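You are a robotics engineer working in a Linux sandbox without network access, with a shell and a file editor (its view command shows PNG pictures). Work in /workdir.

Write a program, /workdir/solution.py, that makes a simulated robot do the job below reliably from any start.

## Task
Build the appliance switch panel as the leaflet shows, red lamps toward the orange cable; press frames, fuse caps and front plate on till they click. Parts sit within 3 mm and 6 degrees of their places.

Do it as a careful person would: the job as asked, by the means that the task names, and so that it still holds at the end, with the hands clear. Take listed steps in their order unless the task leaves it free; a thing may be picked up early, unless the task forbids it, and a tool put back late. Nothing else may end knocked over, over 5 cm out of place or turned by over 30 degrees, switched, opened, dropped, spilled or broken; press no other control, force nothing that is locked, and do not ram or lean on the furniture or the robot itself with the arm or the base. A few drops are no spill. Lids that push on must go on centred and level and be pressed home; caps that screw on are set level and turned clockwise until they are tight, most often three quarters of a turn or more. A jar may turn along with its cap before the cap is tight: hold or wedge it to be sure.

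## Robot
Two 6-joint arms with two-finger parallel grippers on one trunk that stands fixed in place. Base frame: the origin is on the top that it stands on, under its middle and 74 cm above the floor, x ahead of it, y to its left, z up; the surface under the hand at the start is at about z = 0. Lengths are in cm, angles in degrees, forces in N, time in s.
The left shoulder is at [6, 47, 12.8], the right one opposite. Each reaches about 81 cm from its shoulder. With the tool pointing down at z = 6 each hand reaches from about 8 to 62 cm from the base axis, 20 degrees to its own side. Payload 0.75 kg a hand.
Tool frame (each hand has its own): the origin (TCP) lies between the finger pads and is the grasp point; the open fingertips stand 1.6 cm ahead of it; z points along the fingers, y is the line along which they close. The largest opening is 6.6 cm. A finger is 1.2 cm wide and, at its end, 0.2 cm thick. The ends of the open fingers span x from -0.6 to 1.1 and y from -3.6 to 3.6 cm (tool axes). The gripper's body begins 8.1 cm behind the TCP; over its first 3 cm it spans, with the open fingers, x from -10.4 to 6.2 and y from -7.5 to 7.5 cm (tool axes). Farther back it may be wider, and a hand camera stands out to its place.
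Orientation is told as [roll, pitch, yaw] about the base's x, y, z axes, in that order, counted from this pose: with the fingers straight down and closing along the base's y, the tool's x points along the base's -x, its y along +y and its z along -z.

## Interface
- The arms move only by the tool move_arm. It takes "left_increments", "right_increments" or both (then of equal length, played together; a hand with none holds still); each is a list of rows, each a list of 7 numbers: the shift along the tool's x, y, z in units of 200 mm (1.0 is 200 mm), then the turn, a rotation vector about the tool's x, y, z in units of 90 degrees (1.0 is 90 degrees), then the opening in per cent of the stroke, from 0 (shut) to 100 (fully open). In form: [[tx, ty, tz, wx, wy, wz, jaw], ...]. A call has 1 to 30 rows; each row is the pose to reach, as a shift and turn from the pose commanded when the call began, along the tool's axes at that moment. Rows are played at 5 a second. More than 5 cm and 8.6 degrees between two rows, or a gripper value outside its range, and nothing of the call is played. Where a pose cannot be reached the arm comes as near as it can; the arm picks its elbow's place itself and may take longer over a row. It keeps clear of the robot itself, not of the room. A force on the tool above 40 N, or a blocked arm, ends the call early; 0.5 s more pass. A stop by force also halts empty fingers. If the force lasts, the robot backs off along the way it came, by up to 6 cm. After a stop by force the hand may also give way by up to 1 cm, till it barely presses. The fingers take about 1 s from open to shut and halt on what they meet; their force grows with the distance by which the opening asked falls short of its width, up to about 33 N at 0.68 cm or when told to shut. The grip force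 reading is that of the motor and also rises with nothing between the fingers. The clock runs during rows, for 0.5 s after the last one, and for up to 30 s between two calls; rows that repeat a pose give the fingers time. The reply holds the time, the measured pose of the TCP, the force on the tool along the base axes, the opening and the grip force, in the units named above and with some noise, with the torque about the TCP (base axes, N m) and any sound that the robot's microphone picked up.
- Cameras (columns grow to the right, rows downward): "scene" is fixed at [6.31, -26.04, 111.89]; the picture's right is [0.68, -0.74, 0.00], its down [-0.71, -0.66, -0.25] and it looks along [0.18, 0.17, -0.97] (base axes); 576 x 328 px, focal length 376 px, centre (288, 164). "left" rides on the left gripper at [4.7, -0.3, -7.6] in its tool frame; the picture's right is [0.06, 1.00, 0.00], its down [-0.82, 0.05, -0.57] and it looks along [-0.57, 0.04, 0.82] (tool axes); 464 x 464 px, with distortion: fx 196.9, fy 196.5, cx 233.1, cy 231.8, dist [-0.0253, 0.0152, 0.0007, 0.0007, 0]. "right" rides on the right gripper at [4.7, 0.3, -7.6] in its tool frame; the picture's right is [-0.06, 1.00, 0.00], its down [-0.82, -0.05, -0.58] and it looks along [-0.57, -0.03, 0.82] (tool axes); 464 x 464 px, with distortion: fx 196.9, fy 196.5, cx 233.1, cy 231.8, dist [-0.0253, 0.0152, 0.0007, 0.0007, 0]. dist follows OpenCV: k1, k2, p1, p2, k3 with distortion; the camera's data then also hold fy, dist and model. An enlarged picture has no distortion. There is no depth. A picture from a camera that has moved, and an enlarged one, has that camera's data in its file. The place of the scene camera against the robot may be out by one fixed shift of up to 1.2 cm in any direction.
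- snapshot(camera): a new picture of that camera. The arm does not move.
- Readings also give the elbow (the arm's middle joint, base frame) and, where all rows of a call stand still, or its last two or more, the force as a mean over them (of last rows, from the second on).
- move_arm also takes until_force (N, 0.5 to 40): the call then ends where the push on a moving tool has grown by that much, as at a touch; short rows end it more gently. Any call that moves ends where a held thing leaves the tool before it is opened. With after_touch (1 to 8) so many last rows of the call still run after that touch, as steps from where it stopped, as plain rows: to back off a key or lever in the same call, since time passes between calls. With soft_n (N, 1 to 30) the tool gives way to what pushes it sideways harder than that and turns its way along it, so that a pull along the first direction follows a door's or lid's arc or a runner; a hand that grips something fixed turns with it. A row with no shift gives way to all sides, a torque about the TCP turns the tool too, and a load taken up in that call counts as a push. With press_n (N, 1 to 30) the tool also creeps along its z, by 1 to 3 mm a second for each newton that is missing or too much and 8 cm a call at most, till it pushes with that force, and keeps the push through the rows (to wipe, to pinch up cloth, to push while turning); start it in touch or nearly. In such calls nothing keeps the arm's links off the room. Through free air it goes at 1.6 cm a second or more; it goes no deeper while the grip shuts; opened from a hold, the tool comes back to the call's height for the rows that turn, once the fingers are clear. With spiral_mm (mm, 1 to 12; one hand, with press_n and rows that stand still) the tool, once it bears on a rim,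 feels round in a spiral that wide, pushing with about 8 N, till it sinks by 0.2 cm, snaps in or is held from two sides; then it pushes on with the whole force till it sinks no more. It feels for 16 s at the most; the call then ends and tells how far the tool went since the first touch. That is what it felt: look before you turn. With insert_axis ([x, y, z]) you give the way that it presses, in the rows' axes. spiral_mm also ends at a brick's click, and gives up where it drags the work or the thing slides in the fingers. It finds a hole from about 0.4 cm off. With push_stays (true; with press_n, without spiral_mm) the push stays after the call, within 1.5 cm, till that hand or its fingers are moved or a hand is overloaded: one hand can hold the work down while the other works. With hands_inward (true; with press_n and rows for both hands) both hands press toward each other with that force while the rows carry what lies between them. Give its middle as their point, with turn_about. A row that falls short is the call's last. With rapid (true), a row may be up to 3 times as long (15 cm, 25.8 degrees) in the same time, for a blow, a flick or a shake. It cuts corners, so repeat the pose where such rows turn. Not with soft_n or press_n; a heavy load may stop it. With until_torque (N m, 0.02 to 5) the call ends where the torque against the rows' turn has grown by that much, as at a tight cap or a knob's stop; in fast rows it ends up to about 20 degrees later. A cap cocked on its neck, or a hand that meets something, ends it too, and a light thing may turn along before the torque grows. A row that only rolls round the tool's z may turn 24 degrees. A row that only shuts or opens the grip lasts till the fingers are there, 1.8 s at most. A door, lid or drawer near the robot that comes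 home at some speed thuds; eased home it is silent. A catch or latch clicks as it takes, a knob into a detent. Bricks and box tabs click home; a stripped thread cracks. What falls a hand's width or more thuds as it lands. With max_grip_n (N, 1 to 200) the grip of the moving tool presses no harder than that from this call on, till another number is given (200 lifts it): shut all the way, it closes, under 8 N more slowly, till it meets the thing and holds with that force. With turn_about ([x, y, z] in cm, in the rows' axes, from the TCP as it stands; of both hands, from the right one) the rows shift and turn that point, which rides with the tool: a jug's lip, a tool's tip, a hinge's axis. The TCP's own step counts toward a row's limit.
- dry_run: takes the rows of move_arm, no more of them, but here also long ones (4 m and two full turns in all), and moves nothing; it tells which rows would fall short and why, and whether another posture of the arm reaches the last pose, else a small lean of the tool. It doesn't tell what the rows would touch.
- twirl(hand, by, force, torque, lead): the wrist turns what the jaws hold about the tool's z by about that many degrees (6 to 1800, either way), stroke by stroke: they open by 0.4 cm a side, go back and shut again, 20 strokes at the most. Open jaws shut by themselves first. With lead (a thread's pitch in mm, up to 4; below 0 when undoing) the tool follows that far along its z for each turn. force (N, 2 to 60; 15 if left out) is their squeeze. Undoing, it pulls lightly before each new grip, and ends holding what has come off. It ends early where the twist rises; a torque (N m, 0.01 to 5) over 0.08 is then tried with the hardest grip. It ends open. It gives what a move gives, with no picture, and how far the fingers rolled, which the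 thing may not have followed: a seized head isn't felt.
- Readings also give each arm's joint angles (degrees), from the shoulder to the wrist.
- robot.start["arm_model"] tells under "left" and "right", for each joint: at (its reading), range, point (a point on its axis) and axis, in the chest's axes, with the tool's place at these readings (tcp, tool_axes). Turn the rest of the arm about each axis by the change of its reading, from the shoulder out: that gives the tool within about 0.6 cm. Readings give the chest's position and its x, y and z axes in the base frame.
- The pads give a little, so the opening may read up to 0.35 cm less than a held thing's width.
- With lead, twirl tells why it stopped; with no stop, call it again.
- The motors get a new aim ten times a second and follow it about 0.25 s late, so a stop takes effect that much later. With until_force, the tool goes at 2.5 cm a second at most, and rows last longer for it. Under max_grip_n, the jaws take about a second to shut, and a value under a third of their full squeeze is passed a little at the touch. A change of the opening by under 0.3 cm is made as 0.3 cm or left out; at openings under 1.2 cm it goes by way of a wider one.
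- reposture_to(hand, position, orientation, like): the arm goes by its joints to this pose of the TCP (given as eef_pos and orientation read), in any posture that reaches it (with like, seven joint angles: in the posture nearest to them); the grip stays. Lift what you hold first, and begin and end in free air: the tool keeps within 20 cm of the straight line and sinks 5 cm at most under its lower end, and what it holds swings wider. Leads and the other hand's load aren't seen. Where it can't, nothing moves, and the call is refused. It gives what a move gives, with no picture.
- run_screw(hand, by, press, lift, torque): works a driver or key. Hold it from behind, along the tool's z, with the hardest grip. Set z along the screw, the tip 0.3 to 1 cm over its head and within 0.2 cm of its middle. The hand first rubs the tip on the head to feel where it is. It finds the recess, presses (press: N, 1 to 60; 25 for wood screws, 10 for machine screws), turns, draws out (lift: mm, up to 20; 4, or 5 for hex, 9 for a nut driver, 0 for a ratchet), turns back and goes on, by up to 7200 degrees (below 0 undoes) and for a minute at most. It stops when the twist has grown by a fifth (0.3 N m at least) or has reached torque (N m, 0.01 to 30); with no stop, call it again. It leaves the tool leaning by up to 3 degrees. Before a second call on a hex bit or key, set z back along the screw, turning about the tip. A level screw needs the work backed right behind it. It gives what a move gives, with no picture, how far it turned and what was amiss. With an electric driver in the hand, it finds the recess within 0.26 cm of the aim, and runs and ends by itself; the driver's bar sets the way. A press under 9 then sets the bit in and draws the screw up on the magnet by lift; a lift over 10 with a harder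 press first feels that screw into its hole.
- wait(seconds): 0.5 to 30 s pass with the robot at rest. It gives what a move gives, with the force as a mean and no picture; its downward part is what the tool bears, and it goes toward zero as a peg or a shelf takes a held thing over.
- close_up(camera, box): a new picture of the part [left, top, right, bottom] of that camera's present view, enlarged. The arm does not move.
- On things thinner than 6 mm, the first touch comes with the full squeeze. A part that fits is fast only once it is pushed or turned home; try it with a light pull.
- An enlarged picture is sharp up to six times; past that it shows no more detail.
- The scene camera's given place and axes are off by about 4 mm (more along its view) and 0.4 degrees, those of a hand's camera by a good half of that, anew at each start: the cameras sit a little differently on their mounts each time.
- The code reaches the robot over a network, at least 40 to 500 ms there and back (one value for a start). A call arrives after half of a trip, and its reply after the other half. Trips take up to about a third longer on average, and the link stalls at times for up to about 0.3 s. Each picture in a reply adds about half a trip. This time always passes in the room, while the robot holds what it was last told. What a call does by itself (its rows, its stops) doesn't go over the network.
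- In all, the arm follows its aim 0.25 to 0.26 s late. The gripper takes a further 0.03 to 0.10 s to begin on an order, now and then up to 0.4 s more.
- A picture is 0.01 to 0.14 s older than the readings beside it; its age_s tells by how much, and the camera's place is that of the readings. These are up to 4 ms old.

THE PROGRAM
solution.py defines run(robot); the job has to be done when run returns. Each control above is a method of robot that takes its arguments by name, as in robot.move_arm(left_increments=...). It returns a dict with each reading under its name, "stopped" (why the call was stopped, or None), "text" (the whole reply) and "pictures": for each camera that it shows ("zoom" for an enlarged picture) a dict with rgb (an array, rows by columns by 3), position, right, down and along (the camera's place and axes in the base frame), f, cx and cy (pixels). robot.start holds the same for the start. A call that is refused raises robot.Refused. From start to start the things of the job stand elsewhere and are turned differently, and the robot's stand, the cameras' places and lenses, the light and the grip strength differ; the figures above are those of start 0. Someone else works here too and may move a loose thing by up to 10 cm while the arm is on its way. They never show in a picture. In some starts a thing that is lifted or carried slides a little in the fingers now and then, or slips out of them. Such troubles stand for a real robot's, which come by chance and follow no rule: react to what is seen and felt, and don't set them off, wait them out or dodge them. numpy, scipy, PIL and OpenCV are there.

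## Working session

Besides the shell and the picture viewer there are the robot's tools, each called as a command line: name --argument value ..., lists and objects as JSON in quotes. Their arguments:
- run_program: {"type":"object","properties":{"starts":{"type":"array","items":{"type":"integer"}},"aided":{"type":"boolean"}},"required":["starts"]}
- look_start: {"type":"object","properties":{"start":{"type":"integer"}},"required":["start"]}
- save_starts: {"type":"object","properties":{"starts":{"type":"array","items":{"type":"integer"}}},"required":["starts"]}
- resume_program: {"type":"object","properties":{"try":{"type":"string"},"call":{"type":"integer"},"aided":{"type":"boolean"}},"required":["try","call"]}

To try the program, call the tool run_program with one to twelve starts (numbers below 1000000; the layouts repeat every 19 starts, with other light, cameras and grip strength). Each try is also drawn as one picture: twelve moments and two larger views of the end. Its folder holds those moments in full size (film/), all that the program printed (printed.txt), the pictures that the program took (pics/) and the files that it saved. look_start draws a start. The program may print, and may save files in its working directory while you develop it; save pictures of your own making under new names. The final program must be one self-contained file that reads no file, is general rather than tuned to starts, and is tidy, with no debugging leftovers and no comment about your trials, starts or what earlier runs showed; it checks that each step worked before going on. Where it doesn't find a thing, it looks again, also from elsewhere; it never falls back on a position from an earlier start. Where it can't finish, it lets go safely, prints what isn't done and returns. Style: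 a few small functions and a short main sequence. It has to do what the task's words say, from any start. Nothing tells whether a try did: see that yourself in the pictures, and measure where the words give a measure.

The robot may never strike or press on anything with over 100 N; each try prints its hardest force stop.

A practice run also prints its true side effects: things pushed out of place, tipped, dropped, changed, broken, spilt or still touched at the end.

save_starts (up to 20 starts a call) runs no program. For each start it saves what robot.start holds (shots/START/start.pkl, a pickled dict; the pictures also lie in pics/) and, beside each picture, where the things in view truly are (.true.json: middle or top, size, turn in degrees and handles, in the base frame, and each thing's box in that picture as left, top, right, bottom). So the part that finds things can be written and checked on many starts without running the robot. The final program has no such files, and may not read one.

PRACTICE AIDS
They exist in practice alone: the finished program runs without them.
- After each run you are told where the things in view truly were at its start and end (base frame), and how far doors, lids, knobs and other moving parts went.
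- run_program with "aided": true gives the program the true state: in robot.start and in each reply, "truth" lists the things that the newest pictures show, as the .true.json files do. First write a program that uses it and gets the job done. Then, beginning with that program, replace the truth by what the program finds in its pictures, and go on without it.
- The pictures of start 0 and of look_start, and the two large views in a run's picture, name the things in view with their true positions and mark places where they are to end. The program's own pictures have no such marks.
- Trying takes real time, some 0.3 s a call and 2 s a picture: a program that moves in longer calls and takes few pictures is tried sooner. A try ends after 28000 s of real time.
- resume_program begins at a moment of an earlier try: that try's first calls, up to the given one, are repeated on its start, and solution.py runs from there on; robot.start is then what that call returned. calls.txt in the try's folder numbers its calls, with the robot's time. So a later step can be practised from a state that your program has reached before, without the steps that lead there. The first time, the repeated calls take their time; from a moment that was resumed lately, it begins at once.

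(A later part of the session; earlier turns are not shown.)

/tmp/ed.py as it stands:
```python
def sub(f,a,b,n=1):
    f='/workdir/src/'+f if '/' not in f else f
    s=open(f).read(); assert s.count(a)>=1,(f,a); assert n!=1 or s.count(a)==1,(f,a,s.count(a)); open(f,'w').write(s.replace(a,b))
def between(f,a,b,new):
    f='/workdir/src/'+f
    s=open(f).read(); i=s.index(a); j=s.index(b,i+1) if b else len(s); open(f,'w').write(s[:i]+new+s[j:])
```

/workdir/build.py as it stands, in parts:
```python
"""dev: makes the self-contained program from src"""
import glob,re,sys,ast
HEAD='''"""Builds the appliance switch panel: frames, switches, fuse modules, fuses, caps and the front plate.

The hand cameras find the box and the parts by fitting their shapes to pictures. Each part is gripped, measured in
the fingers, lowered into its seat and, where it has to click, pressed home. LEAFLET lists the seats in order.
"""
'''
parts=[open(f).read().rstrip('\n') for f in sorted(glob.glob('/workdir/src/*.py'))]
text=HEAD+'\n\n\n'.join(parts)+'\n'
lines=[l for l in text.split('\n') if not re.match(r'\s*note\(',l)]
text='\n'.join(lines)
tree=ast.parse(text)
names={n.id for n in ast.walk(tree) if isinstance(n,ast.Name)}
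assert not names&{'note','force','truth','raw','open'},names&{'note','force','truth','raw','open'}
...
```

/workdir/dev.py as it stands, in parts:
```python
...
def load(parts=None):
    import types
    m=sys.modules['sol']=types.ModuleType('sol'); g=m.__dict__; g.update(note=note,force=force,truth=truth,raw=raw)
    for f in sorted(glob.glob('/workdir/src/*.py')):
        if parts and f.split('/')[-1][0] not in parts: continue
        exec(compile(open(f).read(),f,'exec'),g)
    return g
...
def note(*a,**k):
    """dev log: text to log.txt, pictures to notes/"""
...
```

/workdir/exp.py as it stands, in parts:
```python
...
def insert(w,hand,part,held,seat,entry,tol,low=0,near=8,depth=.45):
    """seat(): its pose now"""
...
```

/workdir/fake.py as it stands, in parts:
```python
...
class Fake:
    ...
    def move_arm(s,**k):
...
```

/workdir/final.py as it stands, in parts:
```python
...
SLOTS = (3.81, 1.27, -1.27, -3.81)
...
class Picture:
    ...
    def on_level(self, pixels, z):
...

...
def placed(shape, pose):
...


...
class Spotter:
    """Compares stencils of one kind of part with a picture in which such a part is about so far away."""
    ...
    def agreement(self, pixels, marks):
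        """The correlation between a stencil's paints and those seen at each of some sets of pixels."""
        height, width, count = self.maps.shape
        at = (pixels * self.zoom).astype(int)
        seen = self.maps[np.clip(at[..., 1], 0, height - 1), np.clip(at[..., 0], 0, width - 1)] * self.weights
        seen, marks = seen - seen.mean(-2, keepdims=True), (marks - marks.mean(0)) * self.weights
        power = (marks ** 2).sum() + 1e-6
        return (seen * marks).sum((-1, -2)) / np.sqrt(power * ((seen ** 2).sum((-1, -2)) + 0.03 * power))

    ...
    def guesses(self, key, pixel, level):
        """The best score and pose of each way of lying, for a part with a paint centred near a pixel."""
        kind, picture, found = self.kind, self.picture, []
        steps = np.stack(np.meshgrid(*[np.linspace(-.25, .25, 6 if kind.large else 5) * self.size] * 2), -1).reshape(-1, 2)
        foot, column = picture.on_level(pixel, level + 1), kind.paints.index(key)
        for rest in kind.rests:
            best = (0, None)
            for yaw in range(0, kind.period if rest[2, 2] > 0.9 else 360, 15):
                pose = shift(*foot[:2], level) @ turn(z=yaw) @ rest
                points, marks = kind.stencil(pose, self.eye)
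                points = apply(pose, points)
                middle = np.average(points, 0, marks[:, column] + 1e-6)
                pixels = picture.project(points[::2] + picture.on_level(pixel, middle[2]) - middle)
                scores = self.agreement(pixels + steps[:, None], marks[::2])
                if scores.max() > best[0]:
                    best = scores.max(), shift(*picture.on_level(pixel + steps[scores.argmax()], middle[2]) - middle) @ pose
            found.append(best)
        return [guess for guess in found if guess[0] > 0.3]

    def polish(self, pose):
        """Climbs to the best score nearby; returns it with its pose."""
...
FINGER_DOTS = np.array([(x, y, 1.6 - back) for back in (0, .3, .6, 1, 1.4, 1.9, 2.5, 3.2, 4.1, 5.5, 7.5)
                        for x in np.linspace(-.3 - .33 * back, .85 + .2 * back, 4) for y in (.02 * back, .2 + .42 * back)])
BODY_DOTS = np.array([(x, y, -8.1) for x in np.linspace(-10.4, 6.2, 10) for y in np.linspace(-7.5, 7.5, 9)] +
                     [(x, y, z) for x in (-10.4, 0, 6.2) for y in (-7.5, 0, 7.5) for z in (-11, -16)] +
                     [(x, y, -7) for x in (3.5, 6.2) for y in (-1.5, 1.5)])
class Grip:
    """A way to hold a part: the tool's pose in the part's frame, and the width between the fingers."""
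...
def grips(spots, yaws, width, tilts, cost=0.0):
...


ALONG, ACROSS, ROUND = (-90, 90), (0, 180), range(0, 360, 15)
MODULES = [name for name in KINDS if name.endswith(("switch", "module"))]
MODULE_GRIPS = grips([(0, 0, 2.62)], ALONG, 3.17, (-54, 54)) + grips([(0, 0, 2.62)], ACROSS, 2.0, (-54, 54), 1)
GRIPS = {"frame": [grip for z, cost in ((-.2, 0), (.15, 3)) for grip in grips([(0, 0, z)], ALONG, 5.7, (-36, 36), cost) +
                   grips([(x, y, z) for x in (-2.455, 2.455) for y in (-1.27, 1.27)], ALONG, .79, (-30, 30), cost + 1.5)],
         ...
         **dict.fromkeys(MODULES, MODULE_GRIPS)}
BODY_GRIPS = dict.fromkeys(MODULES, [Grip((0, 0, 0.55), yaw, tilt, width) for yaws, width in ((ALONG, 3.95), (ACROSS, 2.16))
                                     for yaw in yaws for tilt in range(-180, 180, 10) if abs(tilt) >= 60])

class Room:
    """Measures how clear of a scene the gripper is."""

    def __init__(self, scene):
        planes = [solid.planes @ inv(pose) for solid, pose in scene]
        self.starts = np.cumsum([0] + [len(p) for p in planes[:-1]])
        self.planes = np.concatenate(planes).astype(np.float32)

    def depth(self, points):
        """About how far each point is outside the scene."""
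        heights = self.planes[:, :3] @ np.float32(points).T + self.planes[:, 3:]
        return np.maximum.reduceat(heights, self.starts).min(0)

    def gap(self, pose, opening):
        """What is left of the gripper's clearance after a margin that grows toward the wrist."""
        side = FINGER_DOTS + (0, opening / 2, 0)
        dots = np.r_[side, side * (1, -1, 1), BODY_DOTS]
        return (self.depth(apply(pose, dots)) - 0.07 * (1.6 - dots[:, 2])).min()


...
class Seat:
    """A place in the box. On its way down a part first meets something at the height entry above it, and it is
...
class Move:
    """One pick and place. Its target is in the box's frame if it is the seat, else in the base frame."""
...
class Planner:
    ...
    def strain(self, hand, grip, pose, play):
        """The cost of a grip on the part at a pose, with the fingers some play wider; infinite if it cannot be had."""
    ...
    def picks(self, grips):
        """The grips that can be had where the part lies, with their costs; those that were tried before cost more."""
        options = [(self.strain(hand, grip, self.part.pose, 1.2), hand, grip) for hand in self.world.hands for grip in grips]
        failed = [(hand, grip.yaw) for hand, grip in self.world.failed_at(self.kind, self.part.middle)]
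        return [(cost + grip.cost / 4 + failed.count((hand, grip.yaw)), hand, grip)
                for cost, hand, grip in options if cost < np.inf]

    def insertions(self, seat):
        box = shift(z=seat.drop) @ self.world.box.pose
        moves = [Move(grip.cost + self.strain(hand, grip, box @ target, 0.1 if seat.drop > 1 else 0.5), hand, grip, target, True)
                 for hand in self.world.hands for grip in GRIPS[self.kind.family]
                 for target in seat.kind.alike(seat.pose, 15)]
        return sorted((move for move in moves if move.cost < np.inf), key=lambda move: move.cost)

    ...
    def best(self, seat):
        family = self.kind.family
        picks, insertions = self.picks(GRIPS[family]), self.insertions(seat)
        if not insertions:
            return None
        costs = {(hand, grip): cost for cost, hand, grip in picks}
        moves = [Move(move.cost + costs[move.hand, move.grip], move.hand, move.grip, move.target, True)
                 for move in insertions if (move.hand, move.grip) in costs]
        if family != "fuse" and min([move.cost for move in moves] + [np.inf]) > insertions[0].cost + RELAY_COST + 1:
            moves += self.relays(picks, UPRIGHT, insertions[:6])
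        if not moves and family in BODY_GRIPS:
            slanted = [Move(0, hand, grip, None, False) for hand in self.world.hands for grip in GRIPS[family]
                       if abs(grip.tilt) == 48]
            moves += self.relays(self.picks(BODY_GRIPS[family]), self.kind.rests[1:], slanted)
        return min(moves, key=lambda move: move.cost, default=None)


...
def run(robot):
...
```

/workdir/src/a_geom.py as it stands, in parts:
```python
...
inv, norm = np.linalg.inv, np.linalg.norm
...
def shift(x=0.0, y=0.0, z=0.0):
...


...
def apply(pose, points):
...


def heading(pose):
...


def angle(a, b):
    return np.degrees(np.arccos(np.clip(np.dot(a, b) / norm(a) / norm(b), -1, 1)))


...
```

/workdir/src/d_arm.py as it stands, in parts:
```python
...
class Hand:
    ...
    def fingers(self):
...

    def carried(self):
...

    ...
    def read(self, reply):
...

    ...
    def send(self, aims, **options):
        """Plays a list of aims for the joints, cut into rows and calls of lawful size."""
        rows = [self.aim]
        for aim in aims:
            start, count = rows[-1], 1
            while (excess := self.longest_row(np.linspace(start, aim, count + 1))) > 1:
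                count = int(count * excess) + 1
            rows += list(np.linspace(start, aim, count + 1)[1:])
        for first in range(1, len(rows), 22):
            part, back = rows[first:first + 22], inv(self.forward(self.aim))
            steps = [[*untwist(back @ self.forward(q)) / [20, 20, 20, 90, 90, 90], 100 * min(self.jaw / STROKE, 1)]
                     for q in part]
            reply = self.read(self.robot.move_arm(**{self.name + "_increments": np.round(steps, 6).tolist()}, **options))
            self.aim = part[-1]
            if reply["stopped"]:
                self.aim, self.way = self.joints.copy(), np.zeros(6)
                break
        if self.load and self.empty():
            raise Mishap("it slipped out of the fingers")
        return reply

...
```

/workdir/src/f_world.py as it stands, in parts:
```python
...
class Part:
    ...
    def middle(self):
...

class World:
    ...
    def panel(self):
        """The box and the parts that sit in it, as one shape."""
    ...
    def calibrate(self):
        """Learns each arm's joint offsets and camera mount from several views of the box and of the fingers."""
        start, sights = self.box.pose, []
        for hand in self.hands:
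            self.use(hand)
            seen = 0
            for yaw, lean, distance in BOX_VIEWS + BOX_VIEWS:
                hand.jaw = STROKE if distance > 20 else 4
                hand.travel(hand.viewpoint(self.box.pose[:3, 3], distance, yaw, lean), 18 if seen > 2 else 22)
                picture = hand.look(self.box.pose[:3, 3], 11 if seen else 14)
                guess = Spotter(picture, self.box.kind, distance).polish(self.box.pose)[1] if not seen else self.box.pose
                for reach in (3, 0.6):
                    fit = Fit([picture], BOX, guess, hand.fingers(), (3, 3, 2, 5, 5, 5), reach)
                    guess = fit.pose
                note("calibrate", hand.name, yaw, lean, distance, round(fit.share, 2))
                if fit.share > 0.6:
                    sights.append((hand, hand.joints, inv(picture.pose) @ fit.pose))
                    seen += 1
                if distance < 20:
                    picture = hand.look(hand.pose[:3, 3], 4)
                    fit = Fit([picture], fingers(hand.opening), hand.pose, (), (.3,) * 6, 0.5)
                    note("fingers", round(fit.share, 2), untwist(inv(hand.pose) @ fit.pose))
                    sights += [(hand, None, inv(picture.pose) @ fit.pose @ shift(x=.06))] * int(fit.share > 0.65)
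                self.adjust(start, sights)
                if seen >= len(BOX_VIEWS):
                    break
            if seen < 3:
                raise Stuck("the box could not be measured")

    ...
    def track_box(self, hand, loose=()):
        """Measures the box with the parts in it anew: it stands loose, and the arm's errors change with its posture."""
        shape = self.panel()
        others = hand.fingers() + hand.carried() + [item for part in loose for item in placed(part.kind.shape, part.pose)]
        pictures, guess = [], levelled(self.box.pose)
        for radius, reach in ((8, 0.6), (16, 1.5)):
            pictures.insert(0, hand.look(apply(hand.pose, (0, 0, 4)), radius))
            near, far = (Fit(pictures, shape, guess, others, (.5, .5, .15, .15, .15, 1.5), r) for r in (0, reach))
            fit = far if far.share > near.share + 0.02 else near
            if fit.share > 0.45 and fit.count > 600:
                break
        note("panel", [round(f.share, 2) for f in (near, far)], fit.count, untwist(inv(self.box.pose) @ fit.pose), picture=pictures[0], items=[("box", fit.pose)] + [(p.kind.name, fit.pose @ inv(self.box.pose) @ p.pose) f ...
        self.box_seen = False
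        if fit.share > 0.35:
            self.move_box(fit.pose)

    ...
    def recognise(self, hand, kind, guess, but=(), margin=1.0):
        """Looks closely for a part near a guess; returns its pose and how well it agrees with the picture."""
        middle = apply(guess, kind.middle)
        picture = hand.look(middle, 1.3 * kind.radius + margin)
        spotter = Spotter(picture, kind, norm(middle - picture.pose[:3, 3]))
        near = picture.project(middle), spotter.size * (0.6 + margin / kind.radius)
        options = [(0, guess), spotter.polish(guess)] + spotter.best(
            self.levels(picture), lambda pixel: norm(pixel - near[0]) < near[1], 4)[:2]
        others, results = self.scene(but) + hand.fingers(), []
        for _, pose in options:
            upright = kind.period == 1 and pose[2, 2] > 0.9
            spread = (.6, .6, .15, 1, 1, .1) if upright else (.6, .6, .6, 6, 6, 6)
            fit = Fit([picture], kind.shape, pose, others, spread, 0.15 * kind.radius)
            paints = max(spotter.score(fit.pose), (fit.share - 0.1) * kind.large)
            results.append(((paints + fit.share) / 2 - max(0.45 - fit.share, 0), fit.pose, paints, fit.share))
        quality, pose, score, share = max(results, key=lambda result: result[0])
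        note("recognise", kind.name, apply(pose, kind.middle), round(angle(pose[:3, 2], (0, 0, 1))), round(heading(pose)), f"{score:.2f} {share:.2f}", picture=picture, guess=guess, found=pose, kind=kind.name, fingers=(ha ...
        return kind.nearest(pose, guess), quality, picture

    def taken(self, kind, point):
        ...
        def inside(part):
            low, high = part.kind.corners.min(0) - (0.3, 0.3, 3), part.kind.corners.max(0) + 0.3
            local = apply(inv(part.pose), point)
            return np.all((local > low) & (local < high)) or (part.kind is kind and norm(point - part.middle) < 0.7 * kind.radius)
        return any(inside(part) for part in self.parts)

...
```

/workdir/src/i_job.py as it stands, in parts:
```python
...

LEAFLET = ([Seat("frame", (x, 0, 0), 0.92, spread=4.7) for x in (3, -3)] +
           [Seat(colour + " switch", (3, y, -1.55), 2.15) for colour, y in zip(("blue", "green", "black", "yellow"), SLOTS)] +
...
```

```bash
cd /workdir; cat > /tmp/e2.py <<'EOF'
exec(open('/tmp/ed.py').read())
between('a_geom.py','def angle(a, b):','DOWN = ','')
sub('/workdir/dev.py',"g.update(note=note,","g.update(angle=lambda a,b:np.degrees(np.arccos(np.clip(np.dot(a,b)/np.linalg.norm(a)/np.linalg.norm(b),-1,1))),note=note,")
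sub('d_arm.py','''            reply = self.read(self.robot.move_arm(**{self.name + "_increments": np.round(steps, 6).tolist()}, **options))
''','''            options[self.name + "_increments"] = np.round(steps, 6).tolist()
            reply = self.read(self.robot.move_arm(**options))
''')
sub('e_spot.py','''        steps = np.stack(np.meshgrid(*[np.linspace(-.25, .25, 6 if kind.large else 5) * self.size] * 2), -1).reshape(-1, 2)
''','''        ticks = np.linspace(-.25, .25, 6 if kind.large else 5) * self.size
        steps = np.stack(np.meshgrid(ticks, ticks), -1).reshape(-1, 2)
''')
sub('e_spot.py','''                    best = scores.max(), shift(*picture.on_level(pixel + steps[scores.argmax()], middle[2]) - middle) @ pose
''','''                    there = picture.on_level(pixel + steps[scores.argmax()], middle[2])
                    best = scores.max(), shift(*there - middle) @ pose
''')
sub('e_spot.py','height, width, count = self.maps.shape','height, width, _ = self.maps.shape')
sub('f_world.py','''                guess = Spotter(picture, self.box.kind, distance).polish(self.box.pose)[1] if not seen else self.box.pose
''','''                guess = self.box.pose if seen else Spotter(picture, self.box.kind, distance).polish(self.box.pose)[1]
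''')
sub('f_world.py','''        shape = self.panel()
        others = hand.fingers() + hand.carried() + [item for part in loose for item in placed(part.kind.shape, part.pose)]
''','''        shape, others = self.panel(), hand.fingers() + hand.carried()
        others += [item for part in loose for item in placed(part.kind.shape, part.pose)]
''')
sub('f_world.py','''            return np.all((local > low) & (local < high)) or (part.kind is kind and norm(point - part.middle) < 0.7 * kind.radius)
''','''            twin = part.kind is kind and norm(point - part.middle) < 0.7 * kind.radius
            return twin or np.all((local > low) & (local < high))
''')
sub('f_world.py','''            results.append(((paints + fit.share) / 2 - max(0.45 - fit.share, 0), fit.pose, paints, fit.share))
        quality, pose, score, share = max(results, key=lambda result: result[0])
        note("recognise", kind.name, apply(pose, kind.middle), round(angle(pose[:3, 2], (0, 0, 1))), round(heading(pose)), f"{score:.2f} {share:.2f}",''','''            results.append(((paints + fit.share) / 2 - max(0.45 - fit.share, 0), fit.pose))
        quality, pose = max(results, key=lambda result: result[0])
        note("recognise", kind.name, apply(pose, kind.middle), round(angle(pose[:3, 2], (0, 0, 1))), round(heading(pose)), f"{quality:.2f} {quality:.2f}",''')
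sub('g_grips.py','''                        for x in np.linspace(-.3 - .33 * back, .85 + .2 * back, 4) for y in (.02 * back, .2 + .42 * back)])
''','''                        for x in np.linspace(-.3 - .33 * back, .85 + .2 * back, 4)
                        for y in (.02 * back, .2 + .42 * back)])
''')
between('g_grips.py','GRIPS = {"frame"','         "plate"','''RAILS = [(x, y) for x in (-2.455, 2.455) for y in (-1.27, 1.27)]
FRAME_GRIPS = [grip for z, cost in ((-.2, 0), (.15, 3)) for grip in grips([(0, 0, z)], ALONG, 5.7, (-36, 36), cost) +
               grips([(x, y, z) for x, y in RAILS], ALONG, .79, (-30, 30), cost + 1.5)]
GRIPS = {"frame": FRAME_GRIPS,
''')
between('g_grips.py','BODY_GRIPS = ','class Room','''BODY_GRIPS = [Grip((0, 0, 0.55), yaw, tilt, width) for yaws, width in ((ALONG, 3.95), (ACROSS, 2.16))
              for yaw in yaws for tilt in range(-180, 180, 10) if abs(tilt) >= 60]


''')
sub('h_plan.py','family in BODY_GRIPS','family in MODULES')
sub('h_plan.py','BODY_GRIPS[family]','BODY_GRIPS')
sub('h_plan.py','''        options = [(self.strain(hand, grip, self.part.pose, 1.2), hand, grip) for hand in self.world.hands for grip in grips]
''','''        options = [(self.strain(hand, grip, self.part.pose, 1.2), hand, grip)
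                   for hand in self.world.hands for grip in grips]
''')
sub('h_plan.py','''        box = shift(z=seat.drop) @ self.world.box.pose
        moves = [Move(grip.cost + self.strain(hand, grip, box @ target, 0.1 if seat.drop > 1 else 0.5), hand, grip, target, True)
''','''        box, play = shift(z=seat.drop) @ self.world.box.pose, 0.1 if seat.drop > 1 else 0.5
        moves = [Move(grip.cost + self.strain(hand, grip, box @ target, play), hand, grip, target, True)
''')
between('i_job.py','LEAFLET = ',None,'''SWITCHES, FUSES = ("blue", "green", "black", "yellow"), ("brown", "red", "brown", "red")
LEAFLET = ([Seat("frame", (x, 0, 0), 0.92, spread=4.7) for x in (3, -3)] +
           [Seat(colour + " switch", (3, y, -1.55), 2.15) for colour, y in zip(SWITCHES, SLOTS)] +
           [Seat("fuse module", (-3, y, -1.55), 2.15) for y in SLOTS] +
           [Seat("fuse", (-3, y, 0.9), 1.63, 0.2, colour=colour) for colour, y in zip(FUSES, SLOTS)] +
           [Seat("cap", (-3, y, 2.08), 1.35, spread=0) for y in SLOTS] +
           [Seat("plate", (0, 0, 0), 2.8, 1.5, spread=0)])
''')
EOF
python3 /tmp/e2.py; python3 build.py; python3 - <<'EOF'
import sys; sys.path.insert(0,'/workdir')
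import final, fake
final.run(fake.Fake())
EOF
cp final.py solution.py
```

```text
1409 lines; over 120: []
Stopped because the switch box was not found. Not done: frame at x 3, y 0 in the box; frame at x -3, y 0 in the box; blue switch at x 3, y 3.81 in the box; green switch at x 3, y 1.27 in the box; black switch at x 3, y -1.27 in the box; yellow switch at x 3, y -3.81 in the box; fuse module at x -3, y 3.81 in the box; fuse module at x -3, y 1.27 in the box; fuse module at x -3, y -1.27 in the box; fuse module at x -3, y -3.81 in the box; brown fuse at x -3, y 3.81 in the box; red fuse at x -3, y 1.27 in the box; brown fuse at x -3, y -1.27 in the box; red fuse at x -3, y -3.81 in the box; cap at x -3, y 3.81 in the box; cap at x -3, y 1.27 in the box; cap at x -3, y -1.27 in the box; cap at x -3, y -3.81 in the box; plate at x 0, y 0 in the box
Traceback (most recent call last):
  File "/workdir/final.py", line 1398, in run
    get_ready(world)
    ~~~~~~~~~^^^^^^^
  File "/workdir/final.py", line 1387, in get_ready
    world.find_box()
    ~~~~~~~~~~~~~~^^
  File "/workdir/final.py", line 819, in find_box
    raise Stuck("the switch box was not found")
final.Stuck: the switch box was not found

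During handling of the above exception, another exception occurred:

Traceback (most recent call last):
  File "<stdin>", line 3, in <module>
  File "/workdir/final.py", line 1406, in run
    free_hand(world)
    ~~~~~~~~~^^^^^^^
  File "/workdir/final.py", line 1322, in free_hand
    hand.renew_aim()
    ~~~~~~~~~~~~~~^^
  File "/workdir/final.py", line 556, in renew_aim
    like = self.read(self.robot.wait(seconds=0.5))[self.name + "_joint angles"]
           ~~~~~~~~~~~~~~~~~~~~~~~~~~~~~~~~~~~~~~~^^^^^^^^^^^^^^^^^^^^^^^^^^^^^
KeyError: 'right_joint angles'
```

run_program --starts '[38,39,40,41,42,43,44,45,46,47,48,49]'

```text
start 38: the program ran to its end; ended at 1035 s after 742 calls; force stops 0; side effects: none; picture: runs/029_start38/film.png
truly, at the start (base frame, cm): fridge switch module middle [24.0, 22.5, 3.1], turned -33.0 degrees; fuse module middle [34.3, -24.0, 3.3], turned -86.0 degrees; cartridge fuse middle [23.0, -25.1, 2.5], turned -90.0 degrees; hood switch module middle [28.0, 5.9, 3.1], turned -122.0 degrees; fuse module middle [31.2, -49.8, 3.3], turned -121.0 degrees; cartridge fuse middle [23.0, -32.3, 2.5], turned -90.0 degrees; washer switch module middle [14.9, -5.2, 1.9], turned 76.0 degrees; fuse module middle [34.5, -29.1, 3.3], turned -72.0 degrees; cartridge fuse middle [23.0, -28.7, 2.5], turned -90.0 degrees; hob switch module middle [21.6, 33.1, 3.1], turned 55.0 degrees; fuse module middle [47.5, -32.2, 3.3], turned 90.0 degrees; cartridge fuse middle [23.0, -35.9, 2.5], turned -90.0 degrees; grid frame middle [45.5, 12.0, 2.3], turned -90.0 degrees; grid frame middle [36.7, 12.0, 2.3], turned -90.0 degrees; fuse cap middle [27.7, -24.0, 2.1], turned -90.0 degrees; fuse cap middle [27.7, -29.2, 2.1],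 turned -90.0 degrees
truly, at the end (base frame, cm): fridge switch module middle [36.6, -5.4, 6.9], turned -90.0 degrees; fuse module middle [30.5, -5.3, 7.1], turned -90.0 degrees; hood switch module middle [36.6, -7.9, 6.9], turned -90.0 degrees; fuse module middle [30.6, -13.0, 7.1], turned -90.0 degrees; washer switch module middle [36.6, -10.5, 6.9], turned -90.0 degrees; fuse module middle [30.5, -7.9, 7.1], turned -90.0 degrees; hob switch module middle [36.6, -13.0, 6.9], turned -90.0 degrees; fuse module middle [30.5, -10.4, 7.1], turned 90.0 degrees; grid frame middle [30.6, -9.2, 6.9], turned -90.0 degrees; grid frame middle [36.6, -9.1, 6.9], turned -90.0 degrees; fuse cap middle [30.5, -5.3, 9.6], turned 151.0 degrees; fuse cap middle [30.5, -7.9, 9.6], turned 146.0 degrees; fuse cap middle [30.5, -10.4, 9.6], turned 151.0 degrees; fuse cap middle [30.6, -13.0, 9.6], turned 140.0 degrees; front plate middle [33.6, -9.2, 7.2], turned -90.0 degrees; switch box middle [34.6, -9.2, 4.3], turned -90.0 degrees
The panel is built.

start 39: the program ran to its end; ended at 1228 s after 764 calls; force stops 0; side effects: none; picture: runs/029_start39/film.png
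truly, at the start (base frame, cm): fridge switch module middle [14.1, -5.8, 1.9], turned 131.0 degrees; fuse module middle [34.3, -14.0, 3.3], turned -86.0 degrees; cartridge fuse middle [23.0, -15.1, 2.5], turned -90.0 degrees; hood switch module middle [24.8, 28.1, 3.1], turned -105.0 degrees; fuse module middle [33.6, -25.5, 3.3], turned -49.0 degrees; cartridge fuse middle [23.0, -22.3, 2.5], turned -90.0 degrees; washer switch module middle [22.9, 17.2, 3.1], turned -27.0 degrees; fuse module middle [44.0, -22.5, 3.3], turned 93.0 degrees; cartridge fuse middle [23.0, -18.7, 2.5], turned -90.0 degrees; hob switch module middle [29.4, 41.9, 3.1], turned 30.0 degrees; fuse module middle [33.5, -36.6, 3.3], turned -65.0 degrees; cartridge fuse middle [23.0, -25.9, 2.5], turned -90.0 degrees; grid frame middle [45.5, 22.0, 2.3], turned -90.0 degrees; grid frame middle [36.7, 22.0, 2.3], turned -90.0 degrees; fuse cap middle [27.7, -14.0, 2.1], turned -90.0 degrees; fuse cap middle [27.7, -19.2, 2.1], turned -90.0 degrees
truly, at the end (base frame, cm): fridge switch module middle [36.5, 4.6, 6.9], turned -90.0 degrees; fuse module middle [30.5, 4.6, 7.1], turned 90.0 degrees; cartridge fuse middle [30.5, 4.6, 8.8], turned 164.0 degrees; hood switch module middle [36.5, 2.1, 6.9], turned -89.0 degrees; fuse module middle [30.5, -0.5, 7.1], turned -90.0 degrees; cartridge fuse middle [30.5, 2.0, 8.8], turned 178.0 degrees; washer switch module middle [36.6, -0.4, 6.9], turned -89.0 degrees; fuse module middle [30.5, 2.1, 7.1], turned 90.0 degrees; cartridge fuse middle [30.5, -0.5, 8.8], turned 38.0 degrees; hob switch module middle [36.5, -3.0, 6.9], turned -89.0 degrees; fuse module middle [30.5, -3.0, 7.1], turned -90.0 degrees; grid frame middle [30.5, 0.8, 6.9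], turned -90.0 degrees; grid frame middle [36.5, 0.8, 6.9], turned 90.0 degrees; fuse cap middle [30.5, 4.6, 9.6], turned 167.0 degrees; fuse cap middle [30.5, 2.1, 9.6], turned 164.0 degrees; fuse cap middle [30.5, -0.5, 9.6], turned 46.0 degrees
The panel is built.

start 40: the program ran to its end; ended at 1278 s after 696 calls; force stops 0; side effects: none; picture: runs/029_start40/film.png
truly, at the start (base frame, cm): fridge switch module middle [16.4, 15.3, 1.9], turned 75.0 degrees; fuse module middle [37.1, -22.0, 3.3], turned 102.0 degrees; cartridge fuse middle [23.0, -15.1, 2.5], turned -90.0 degrees; hood switch module middle [14.8, 33.7, 1.2], turned -147.0 degrees; fuse module middle [45.9, -21.7, 3.3], turned 72.0 degrees; cartridge fuse middle [23.0, -22.3, 2.5], turned -90.0 degrees; washer switch module middle [26.9, 36.7, 3.1], turned -77.0 degrees; fuse module middle [30.6, -39.3, 3.3], turned 77.0 degrees; cartridge fuse middle [23.0, -18.7, 2.5], turned -90.0 degrees; hob switch module middle [27.5, 22.8, 3.1], turned -77.0 degrees; fuse module middle [34.7, -32.3, 3.3], turned -171.0 degrees; cartridge fuse middle [23.0, -25.9, 2.5], turned -90.0 degrees; grid frame middle [45.5, 22.0, 2.3], turned -90.0 degrees; grid frame middle [36.7, 22.0, 2.3], turned -90.0 degrees; fuse cap middle [27.7, -14.0, 2.1], turned -90.0 degrees; fuse cap middle [27.7, -19.2, 2.1], turned -90.0 degrees
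truly, at the end (base frame, cm): fridge switch module middle [36.5, 4.7, 6.9], turned -90.0 degrees; fuse module middle [30.6, 4.7, 7.1], turned -90.0 degrees; hood switch module middle [36.5, 2.2, 6.9], turned -90.0 degrees; fuse module middle [30.5, 2.2, 7.1], turned -90.0 degrees; washer switch module middle [36.5, -0.4, 6.9], turned -91.0 degrees; fuse module middle [30.5, -2.9, 7.1], turned 90.0 degrees; hob switch module middle [36.5, -2.9, 6.9], turned -90.0 degrees; fuse module middle [30.5, -0.4, 7.1], turned -90.0 degrees; grid frame middle [30.5, 0.9, 6.9], turned -90.0 degrees; grid frame middle [36.5, 0.9, 6.9], turned 90.0 degrees; fuse cap middle [30.6, 4.7, 9.6], turned 165.0 degrees; fuse cap middle [30.5, 2.2, 9.6], turned 23.0 degrees; fuse cap middle [30.5, -0.4, 9.6], turned 44.0 degrees; fuse cap middle [30.5, -2.9, 9.6], turned 58.0 degrees; front plate middle [33.5, 0.9, 7.2], turned 90.0 degrees
The panel is built.

start 41: the program ran to its end; ended at 1051 s after 696 calls; force stops 0; side effects: none; picture: runs/029_start41/film.png
truly, at the start (base frame, cm): fridge switch module middle [20.2, 12.9, 3.1], turned 158.0 degrees; fuse module middle [34.3, -14.0, 3.3], turned -86.0 degrees; cartridge fuse middle [23.0, -15.1, 2.5], turned -90.0 degrees; hood switch module middle [20.5, 28.4, 3.1], turned 91.0 degrees; fuse module middle [36.2, -19.6, 3.3], turned -113.0 degrees; washer switch module middle [13.7, 6.0, 1.9], turned -71.0 degrees; fuse module middle [31.1, -40.3, 3.3], turned 50.0 degrees; hob switch module middle [24.7, 19.0, 3.1], turned 82.0 degrees; fuse module middle [32.3, -30.2, 3.3], turned 15.0 degrees; grid frame middle [45.5, 22.0, 2.3], turned -90.0 degrees; grid frame middle [36.7, 22.0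, 2.3], turned -90.0 degrees; fuse cap middle [27.7, -14.0, 2.1], turned -90.0 degrees; fuse cap middle [27.7, -19.2, 2.1], turned -90.0 degrees; fuse cap middle [27.7, -24.4, 2.1], turned -90.0 degrees; fuse cap middle [27.7, -29.6, 2.1], turned -90.0 degrees; front plate middle [45.5, -32.5, 3.9], turned -90.0 degrees
truly, at the end (base frame, cm): fridge switch module middle [36.7, 4.6, 6.9], turned -89.0 degrees; fuse module middle [30.6, 4.5, 7.1], turned -89.0 degrees; cartridge fuse middle [30.5, 4.5, 8.8], turned 16.0 degrees; hood switch module middle [36.7, 2.0, 6.9], turned -89.0 degrees; fuse module middle [30.6, 1.9, 7.1], turned 91.0 degrees; washer switch module middle [36.7, -0.5, 6.9], turned -89.0 degrees; fuse module middle [30.8, -3.2, 7.1], turned 91.0 degrees; hob switch module middle [36.7, -3.1, 6.9], turned -89.0 degrees; fuse module middle [30.7, -0.6, 7.1], turned 91.0 degrees; grid frame middle [30.7, 0.7, 6.9], turned -89.0 degrees; grid frame middle [36.7, 0.8, 6.9], turned 91.0 degrees; fuse cap middle [30.6, 4.5, 9.6], turned -20.0 degrees; fuse cap middle [30.6, 1.9, 9.6], turned 19.0 degrees; fuse cap middle [30.7, -0.6, 9.6], turned 46.0 degrees; fuse cap middle [30.8, -3.2, 9.6], turned 51.0 degrees; front plate middle [33.7, 0.7, 7.2], turned -89.0 degrees
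The panel is built.

start 42: the program ran to its end; ended at 1230 s after 796 calls; force stops 0; side effects: none; picture: runs/029_start42/film.png
truly, at the start (base frame, cm): fridge switch module middle [17.2, 25.3, 2.4], turned -63.0 degrees; fuse module middle [34.3, -9.0, 3.3], turned -86.0 degrees; cartridge fuse middle [23.0, -10.1, 2.5], turned -90.0 degrees; hood switch module middle [15.5, 11.8, 1.2], turned -156.0 degrees; fuse module middle [35.7, -14.8, 3.3], turned -116.0 degrees; cartridge fuse middle [23.0, -17.3, 2.5], turned -90.0 degrees; washer switch module middle [16.3, -6.5, 1.9], turned -62.0 degrees; fuse module middle [32.2, -24.0, 3.3], turned 170.0 degrees; cartridge fuse middle [23.0, -13.7, 2.5], turned -90.0 degrees; hob switch module middle [20.1, 33.7, 3.1], turned -86.0 degrees; fuse module middle [32.5, -34.4, 3.3], turned 145.0 degrees; cartridge fuse middle [23.0, -20.9, 2.5], turned -90.0 degrees; grid frame middle [45.5, 27.0, 2.3], turned -90.0 degrees; grid frame middle [36.7, 27.0, 2.3], turned -90.0 degrees; fuse cap middle [27.7, -9.0, 2.1], turned -90.0 degrees; fuse cap middle [27.7, -14.2, 2.1], turned -90.0 degrees
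truly, at the end (base frame, cm): fridge switch module middle [36.5, 9.9, 6.9], turned -90.0 degrees; fuse module middle [30.5, 9.8, 7.1], turned -90.0 degrees; cartridge fuse middle [30.5, 4.7, 8.8], turned -76.0 degrees; hood switch module middle [36.5, 7.3, 6.9], turned -90.0 degrees; fuse module middle [30.5, 7.3, 7.1], turned 90.0 degrees; washer switch module middle [36.6, 4.8, 6.9], turned -90.0 degrees; fuse module middle [30.5, 4.7, 7.1], turned 90.0 degrees; cartridge fuse middle [30.5, 9.8, 8.8], turned -135.0 degrees; hob switch module middle [36.6, 2.2, 6.9], turned -90.0 degrees; fuse module middle [30.5, 2.2, 7.1], turned 90.0 degrees; grid frame middle [30.6, 6.0, 6.9], turned -90.0 degrees; grid frame middle [36.6, 6.0, 6.9], turned 90.0 degrees; fuse cap middle [30.5, 9.8, 9.6], turned -45.0 degrees; fuse cap middle [30.5, 7.3, 9.6], turned 164.0 degrees; fuse cap middle [30.5, 4.7, 9.6], turned 173.0 degrees; fuse cap middle [30.5, 2.2, 9.6], turned 179.0 degrees
The panel is built.

start 43: the program ran to its end; ended at 1054 s after 678 calls; force stops 0; side effects: none; picture: runs/029_start43/film.png
truly, at the start (base frame, cm): fridge switch module middle [16.0, 13.1, 1.9], turned -25.0 degrees; fuse module middle [34.3, -9.0, 3.3], turned -86.0 degrees; cartridge fuse middle [23.0, -10.1, 2.5], turned -90.0 degrees; hood switch module middle [15.5, 25.3, 1.9], turned -58.0 degrees; fuse module middle [33.9, -14.6, 3.3], turned -89.0 degrees; cartridge fuse middle [23.0, -17.3, 2.5], turned -90.0 degrees; washer switch module middle [20.8, 16.6, 3.1], turned 178.0 degrees; fuse module middle [34.3, -20.2, 3.3], turned -92.0 degrees; cartridge fuse middle [23.0, -13.7, 2.5], turned -90.0 degrees; hob switch module middle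 [23.1, 31.4, 3.1], turned -1.0 degrees; fuse module middle [32.1, -29.7, 3.3], turned -2.0 degrees; cartridge fuse middle [23.0, -20.9, 2.5], turned -90.0 degrees; grid frame middle [45.5, 27.0, 2.3], turned -90.0 degrees; grid frame middle [36.7, 27.0, 2.3], turned -90.0 degrees; fuse cap middle [27.0, -7.3, 2.1], turned -127.0 degrees; fuse cap middle [27.7, -14.2, 2.1], turned -90.0 degrees
truly, at the end (base frame, cm): fridge switch module middle [36.3, 9.9, 6.9], turned -90.0 degrees; fuse module middle [30.3, 9.8, 7.1], turned -89.0 degrees; hood switch module middle [36.3, 7.4, 6.9], turned -90.0 degrees; fuse module middle [30.3, 7.3, 7.1], turned 91.0 degrees; washer switch module middle [36.3, 4.8, 6.9], turned -90.0 degrees; fuse module middle [30.3, 4.7, 7.1], turned 91.0 degrees; hob switch module middle [36.4, 2.3, 6.9], turned -90.0 degrees; fuse module middle [30.3, 2.2, 7.1], turned -89.0 degrees; grid frame middle [30.3, 6.0, 6.9], turned 91.0 degrees; grid frame middle [36.3, 6.1, 6.9], turned -90.0 degrees; fuse cap middle [30.3, 9.8, 9.6], turned 164.0 degrees; fuse cap middle [30.3, 7.3, 9.6], turned 162.0 degrees; fuse cap middle [30.3, 4.7, 9.6], turned 31.0 degrees; fuse cap middle [30.3, 2.2, 9.6], turned 47.0 degrees; front plate middle [33.3, 6.1, 7.2], turned -89.0 degrees; switch box middle [34.3, 6.1, 4.3], turned -90.0 degrees
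The panel is built.

start 44: the program ran to its end; ended at 1041 s after 715 calls; force stops 0; side effects: none; picture: runs/029_start44/film.png
truly, at the start (base frame, cm): fridge switch module middle [15.0, 14.2, 1.9], turned 4.0 degrees; fuse module middle [34.3, -9.0, 3.3], turned -86.0 degrees; cartridge fuse middle [23.0, -10.1, 2.5], turned -90.0 degrees; hood switch module middle [26.8, 42.8, 3.1], turned -141.0 degrees; fuse module middle [33.9, -14.6, 3.3], turned -89.0 degrees; cartridge fuse middle [23.0, -17.3, 2.5], turned -90.0 degrees; washer switch module middle [17.4, 26.5, 2.4], turned 106.0 degrees; fuse module middle [34.3, -20.2, 3.3], turned -92.0 degrees; cartridge fuse middle [23.0, -13.7, 2.5], turned -90.0 degrees; hob switch module middle [15.7, 7.9, 1.2], turned 150.0 degrees; fuse module middle [33.5, -29.8, 3.3], turned 62.0 degrees; cartridge fuse middle [23.0, -20.9, 2.5], turned -90.0 degrees; grid frame middle [45.5, 27.0, 2.3], turned -90.0 degrees; grid frame middle [36.7, 27.0, 2.3], turned -90.0 degrees; fuse cap middle [27.7, -9.0, 2.1], turned -90.0 degrees; fuse cap middle [27.7, -14.2, 2.1], turned -90.0 degrees
truly, at the end (base frame, cm): fridge switch module middle [36.5, 10.2, 6.9], turned -90.0 degrees; fuse module middle [30.5, 10.2, 7.1], turned -90.0 degrees; hood switch module middle [36.5, 7.7, 6.9], turned -90.0 degrees; fuse module middle [30.5, 7.6, 7.1], turned 90.0 degrees; washer switch module middle [36.5, 5.2, 6.9], turned -90.0 degrees; fuse module middle [30.5, 5.1, 7.1], turned 90.0 degrees; hob switch module middle [36.5, 2.6, 6.9], turned -90.0 degrees; fuse module middle [30.6, 2.5, 7.1], turned -90.0 degrees; grid frame middle [30.6, 6.4, 6.9], turned 91.0 degrees; grid frame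 middle [36.6, 6.4, 6.9], turned -90.0 degrees; fuse cap middle [30.5, 10.2, 9.6], turned -135.0 degrees; fuse cap middle [30.5, 7.6, 9.6], turned 19.0 degrees; fuse cap middle [30.5, 5.1, 9.6], turned 34.0 degrees; fuse cap middle [30.6, 2.5, 9.6], turned 39.0 degrees; front plate middle [33.6, 6.4, 7.2], turned -90.0 degrees; switch box middle [34.6, 6.4, 4.3], turned -90.0 degrees
The panel is built.

start 45: the program ran to its end; ended at 888 s after 658 calls; force stops 0; side effects: none; picture: runs/029_start45/film.png
truly, at the start (base frame, cm): fridge switch module middle [13.3, 6.5, 1.9], turned 13.0 degrees; fuse module middle [32.3, -35.7, 3.3], turned -103.0 degrees; cartridge fuse middle [23.0, -15.1, 2.5], turned -90.0 degrees; hood switch module middle [15.3, 20.1, 1.9], turned -98.0 degrees; fuse module middle [35.2, -15.5, 3.3], turned 142.0 degrees; cartridge fuse middle [23.0, -22.3, 2.5], turned -90.0 degrees; washer switch module middle [22.0, 17.9, 3.1], turned -65.0 degrees; fuse module middle [34.3, -25.2, 3.3], turned -92.0 degrees; cartridge fuse middle [23.0, -18.7, 2.5], turned -90.0 degrees; hob switch module middle [21.3, 28.8, 3.1], turned -122.0 degrees; fuse module middle [33.9, -30.8, 3.3], turned -95.0 degrees; cartridge fuse middle [23.0, -25.9, 2.5], turned -90.0 degrees; grid frame middle [45.5, 22.0, 2.3], turned -90.0 degrees; grid frame middle [36.7, 22.0, 2.3], turned -90.0 degrees; fuse cap middle [27.7, -14.0, 2.1], turned -90.0 degrees; fuse cap middle [27.7, -19.2, 2.1], turned -90.0 degrees
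truly, at the end (base frame, cm): fridge switch module middle [36.5, 4.9, 6.9], turned -90.0 degrees; fuse module middle [30.5, -2.8, 7.1], turned 90.0 degrees; cartridge fuse middle [30.6, 4.8, 8.8], turned 22.0 degrees; hood switch module middle [36.5, 2.3, 6.9], turned -90.0 degrees; fuse module middle [30.5, 4.8, 7.1], turned 90.0 degrees; washer switch module middle [36.5, -0.2, 6.9], turned -90.0 degrees; fuse module middle [30.5, 2.3, 7.1], turned 90.0 degrees; hob switch module middle [36.6, -2.7, 6.9], turned -90.0 degrees; fuse module middle [30.6, -0.3, 7.1], turned 90.0 degrees; grid frame middle [30.6, 1.0, 6.9], turned -90.0 degrees; grid frame middle [36.6, 1.0, 6.9], turned 90.0 degrees; fuse cap middle [30.5, 4.8, 9.6], turned 165.0 degrees; fuse cap middle [30.5, 2.3, 9.6], turned 20.0 degrees; fuse cap middle [30.6, -0.3, 9.6], turned 44.0 degrees; fuse cap middle [30.5, -2.8, 9.6], turned 52.0 degrees; front plate middle [33.6, 1.0, 7.2], turned 90.0 degrees
The panel is built.

start 46: the program ran to its end; ended at 442 s after 305 calls; force stops 0; side effects: none; picture: runs/029_start46/film.png
truly, at the start (base frame, cm): fridge switch module middle [26.6, 30.4, 3.1], turned -80.0 degrees; fuse module middle [33.5, -18.5, 3.3], turned -149.0 degrees; cartridge fuse middle [23.0, -15.1, 2.5], turned -90.0 degrees; hood switch module middle [19.9, 11.5, 3.1], turned -60.0 degrees; fuse module middle [31.2, -36.6, 3.3], turned 115.0 degrees; cartridge fuse middle [23.0, -22.3, 2.5], turned -90.0 degrees; washer switch module middle [16.5, 26.8, 1.2], turned 167.0 degrees; fuse module middle [34.3, -25.2, 3.3], turned -92.0 degrees; cartridge fuse middle [23.0, -18.7, 2.5], turned -90.0 degrees; hob switch module middle [19.7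, 1.0, 3.1], turned 58.0 degrees; fuse module middle [33.9, -30.8, 3.3], turned -95.0 degrees; cartridge fuse middle [23.0, -25.9, 2.5], turned -90.0 degrees; grid frame middle [45.5, 22.0, 2.3], turned -90.0 degrees; grid frame middle [36.7, 22.0, 2.3], turned -90.0 degrees; fuse cap middle [27.7, -14.0, 2.1], turned -90.0 degrees; fuse cap middle [27.7, -19.2, 2.1], turned -90.0 degrees
truly, at the end (base frame, cm): fridge switch module middle [36.5, 4.8, 6.9], turned -90.0 degrees; fuse module middle [33.5, -18.5, 3.3], turned -149.0 degrees; cartridge fuse middle [23.0, -15.1, 2.5], turned -90.0 degrees; hood switch module middle [36.5, 2.2, 6.9], turned -90.0 degrees; fuse module middle [31.2, -36.6, 3.3], turned 115.0 degrees; cartridge fuse middle [23.0, -22.3, 2.5], turned -90.0 degrees; washer switch module middle [16.5, 26.8, 1.2], turned 167.0 degrees; fuse module middle [34.3, -25.2, 3.3], turned -92.0 degrees; cartridge fuse middle [23.0, -18.7, 2.5], turned -90.0 degrees; hob switch module middle [19.7, 1.0, 3.1], turned 58.0 degrees; fuse module middle [33.9, -30.8, 3.3], turned -95.0 degrees; cartridge fuse middle [23.0, -25.9, 2.5], turned -90.0 degrees; grid frame middle [30.6, 0.9, 6.9], turned -90.0 degrees; grid frame middle [36.6, 0.9, 6.9], turned 90.0 degrees; fuse cap middle [27.7, -14.0, 2.1], turned -90.0 degrees; fuse cap middle [27.7, -19.2, 2.1], turned -90.0 degrees
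Stopped because no part for it could be found and reached. Not done: black switch at x 3, y -1.27 in the box; yellow switch at x 3, y -3.81 in the box; fuse module at x -3, y 3.81 in the box; fuse module at x -3, y 1.27 in the box; fuse module at x -3, y -1.27 in the box; fuse module at x -3, y -3.81 in the box; brown fuse at x -3, y 3.81 in the box; red fuse at x -3, y 1.27 in the box; brown fuse at x -3, y -1.27 in the box; red fuse at x -3, y -3.81 in the box; cap at x -3, y 3.81 in the box; cap at x -3, y 1.27 in the box; cap at x -3, y -1.27 in the box; cap at x -3, y -3.81 in the box; plate at x 0, y 0 in the box

start 47: the program ran to its end; ended at 959 s after 681 calls; force stops 0; side effects: none; picture: runs/029_start47/film.png
truly, at the start (base frame, cm): fridge switch module middle [17.3, -3.1, 1.9], turned 14.0 degrees; fuse module middle [34.3, -14.0, 3.3], turned -86.0 degrees; cartridge fuse middle [23.0, -15.1, 2.5], turned -90.0 degrees; hood switch module middle [23.7, 18.0, 3.1], turned -81.0 degrees; fuse module middle [33.9, -19.6, 3.3], turned -89.0 degrees; cartridge fuse middle [23.0, -22.3, 2.5], turned -90.0 degrees; washer switch module middle [13.5, 16.8, 1.9], turned -19.0 degrees; fuse module middle [33.4, -25.6, 3.3], turned 113.0 degrees; cartridge fuse middle [23.0, -18.7, 2.5], turned -90.0 degrees; hob switch module middle [22.2, 22.4, 3.1], turned 93.0 degrees; fuse module middle [31.1, -32.5, 3.3], turned 0.0 degrees; cartridge fuse middle [23.0, -25.9, 2.5], turned -90.0 degrees; grid frame middle [45.5, 22.0, 2.3], turned -90.0 degrees; grid frame middle [36.7, 22.0, 2.3], turned -90.0 degrees; fuse cap middle [27.7, -14.0, 2.1], turned -90.0 degrees; fuse cap middle [27.7, -19.2, 2.1], turned -90.0 degrees
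truly, at the end (base frame, cm): fridge switch module middle [36.7, 4.9, 6.9], turned -90.0 degrees; fuse module middle [30.7, 4.7, 7.1], turned -89.0 degrees; cartridge fuse middle [30.6, 4.7, 8.8], turned 9.0 degrees; hood switch module middle [36.7, 2.2, 6.9], turned -90.0 degrees; fuse module middle [30.7, 2.2, 7.1], turned 91.0 degrees; washer switch module middle [36.8, -0.2, 6.9], turned -90.0 degrees; fuse module middle [30.7, -0.3, 7.1], turned -89.0 degrees; cartridge fuse middle [30.8, -0.3, 8.8], turned -154.0 degrees; hob switch module middle [36.8, -2.8, 6.9], turned -89.0 degrees; fuse module middle [30.8, -2.9, 7.1], turned 91.0 degrees; grid frame middle [30.8, 0.9, 6.9], turned -89.0 degrees; grid frame middle [36.8, 1.0, 6.9], turned 90.0 degrees; fuse cap middle [30.7, 4.7, 9.6], turned 169.0 degrees; fuse cap middle [30.7, 2.2, 9.6], turned 30.0 degrees; fuse cap middle [30.7, -0.3, 9.6], turned -68.0 degrees; fuse cap middle [30.8, -2.9, 9.6], turned 172.0 degrees
The panel is built.

start 48: the program ran to its end; ended at 1225 s after 708 calls; force stops 0; side effects: none; picture: runs/029_start48/film.png
truly, at the start (base frame, cm): fridge switch module middle [29.2, 33.8, 3.1], turned -165.0 degrees; fuse module middle [42.1, -31.2, 3.3], turned -42.0 degrees; cartridge fuse middle [23.0, -25.1, 2.5], turned -90.0 degrees; hood switch module middle [21.4, 20.2, 3.1], turned 83.0 degrees; fuse module middle [35.1, -30.9, 3.3], turned -99.0 degrees; cartridge fuse middle [23.0, -32.3, 2.5], turned -90.0 degrees; washer switch module middle [14.5, -14.9, 1.9], turned -13.0 degrees; fuse module middle [33.9, -23.4, 3.3], turned -177.0 degrees; cartridge fuse middle [23.0, -28.7, 2.5], turned -90.0 degrees; hob switch module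 middle [15.7, 30.0, 1.2], turned 148.0 degrees; fuse module middle [34.5, -38.1, 3.3], turned 9.0 degrees; cartridge fuse middle [23.0, -35.9, 2.5], turned -90.0 degrees; grid frame middle [45.5, 12.0, 2.3], turned -90.0 degrees; grid frame middle [36.7, 12.0, 2.3], turned -90.0 degrees; fuse cap middle [27.7, -24.0, 2.1], turned -90.0 degrees; fuse cap middle [27.7, -29.2, 2.1], turned -90.0 degrees
truly, at the end (base frame, cm): fridge switch module middle [36.9, -5.6, 6.9], turned -90.0 degrees; fuse module middle [30.8, -10.8, 7.1], turned 90.0 degrees; hood switch module middle [36.8, -8.2, 6.9], turned -90.0 degrees; fuse module middle [30.8, -8.3, 7.1], turned -90.0 degrees; washer switch module middle [36.8, -10.7, 6.9], turned -90.0 degrees; fuse module middle [30.9, -5.7, 7.1], turned -90.0 degrees; hob switch module middle [36.8, -13.2, 6.9], turned -90.0 degrees; fuse module middle [30.7, -13.3, 7.1], turned 89.0 degrees; cartridge fuse middle [22.8, -35.9, 2.6], turned -53.0 degrees; grid frame middle [30.8, -9.5, 6.9], turned -90.0 degrees; grid frame middle [36.8, -9.5, 6.9], turned -90.0 degrees; fuse cap middle [27.7, -24.0, 2.1], turned -90.0 degrees; fuse cap middle [27.7, -29.2, 2.1], turned -90.0 degrees; fuse cap middle [27.7, -34.4, 2.1], turned -90.0 degrees; fuse cap middle [27.7, -39.6, 2.1], turned -90.0 degrees; front plate middle [45.5, -42.5, 3.9], turned -90.0 degrees
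Stopped because no part for it could be found and reached. Not done: red fuse at x -3, y -3.81 in the box; cap at x -3, y 3.81 in the box; cap at x -3, y 1.27 in the box; cap at x -3, y -1.27 in the box; cap at x -3, y -3.81 in the box; plate at x 0, y 0 in the box

start 49: the program ran to its end; ended at 1017 s after 669 calls; force stops 0; side effects: none; picture: runs/029_start49/film.png
truly, at the start (base frame, cm): fridge switch module middle [15.7, 0.4, 1.9], turned -18.0 degrees; fuse module middle [34.3, -24.0, 3.3], turned -86.0 degrees; cartridge fuse middle [23.0, -25.1, 2.5], turned -90.0 degrees; hood switch module middle [26.5, 9.1, 3.1], turned -130.0 degrees; fuse module middle [43.7, -31.4, 3.3], turned -117.0 degrees; cartridge fuse middle [23.0, -32.3, 2.5], turned -90.0 degrees; washer switch module middle [16.1, 11.9, 1.9], turned 166.0 degrees; fuse module middle [30.5, -49.9, 3.3], turned 69.0 degrees; cartridge fuse middle [23.0, -28.7, 2.5], turned -90.0 degrees; hob switch module middle [17.6, 27.2, 2.4], turned 84.0 degrees; fuse module middle [34.1, -43.0, 3.3], turned -95.0 degrees; cartridge fuse middle [23.0, -35.9, 2.5], turned -90.0 degrees; grid frame middle [45.5, 12.0, 2.3], turned -90.0 degrees; grid frame middle [36.7, 12.0, 2.3], turned -90.0 degrees; fuse cap middle [27.7, -24.0, 2.1], turned -90.0 degrees; fuse cap middle [27.7, -29.2, 2.1], turned -90.0 degrees
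truly, at the end (base frame, cm): fridge switch module middle [36.6, -5.6, 6.9], turned -89.0 degrees; fuse module middle [30.7, -5.7, 7.1], turned -89.0 degrees; hood switch module middle [36.6, -8.2, 6.9], turned -89.0 degrees; fuse module middle [30.6, -8.3, 7.1], turned -89.0 degrees; washer switch module middle [36.7, -10.8, 6.9], turned -90.0 degrees; fuse module middle [30.7, -13.3, 7.1], turned 91.0 degrees; hob switch module middle [36.7, -13.3, 6.9], turned -90.0 degrees; fuse module middle [30.7, -10.8, 7.1], turned 91.0 degrees; cartridge fuse middle [23.0, -35.9, 2.5], turned -90.0 degrees; grid frame middle [30.7, -9.5, 6.9], turned -89.0 degrees; grid frame middle [36.7, -9.5, 6.9], turned -90.0 degrees; fuse cap middle [27.7, -24.0, 2.1], turned -90.0 degrees; fuse cap middle [27.7, -29.2, 2.1], turned -90.0 degrees; fuse cap middle [27.7, -34.4, 2.1], turned -90.0 degrees; fuse cap middle [27.7, -39.6, 2.1], turned -90.0 degrees; front plate middle [45.5, -42.5, 3.9], turned -90.0 degrees
Stopped because no part for it could be found and reached. Not done: brown fuse at x -3, y -1.27 in the box; red fuse at x -3, y -3.81 in the box; cap at x -3, y 3.81 in the box; cap at x -3, y 1.27 in the box; cap at x -3, y -1.27 in the box; cap at x -3, y -3.81 in the box; plate at x 0, y 0 in the box
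```

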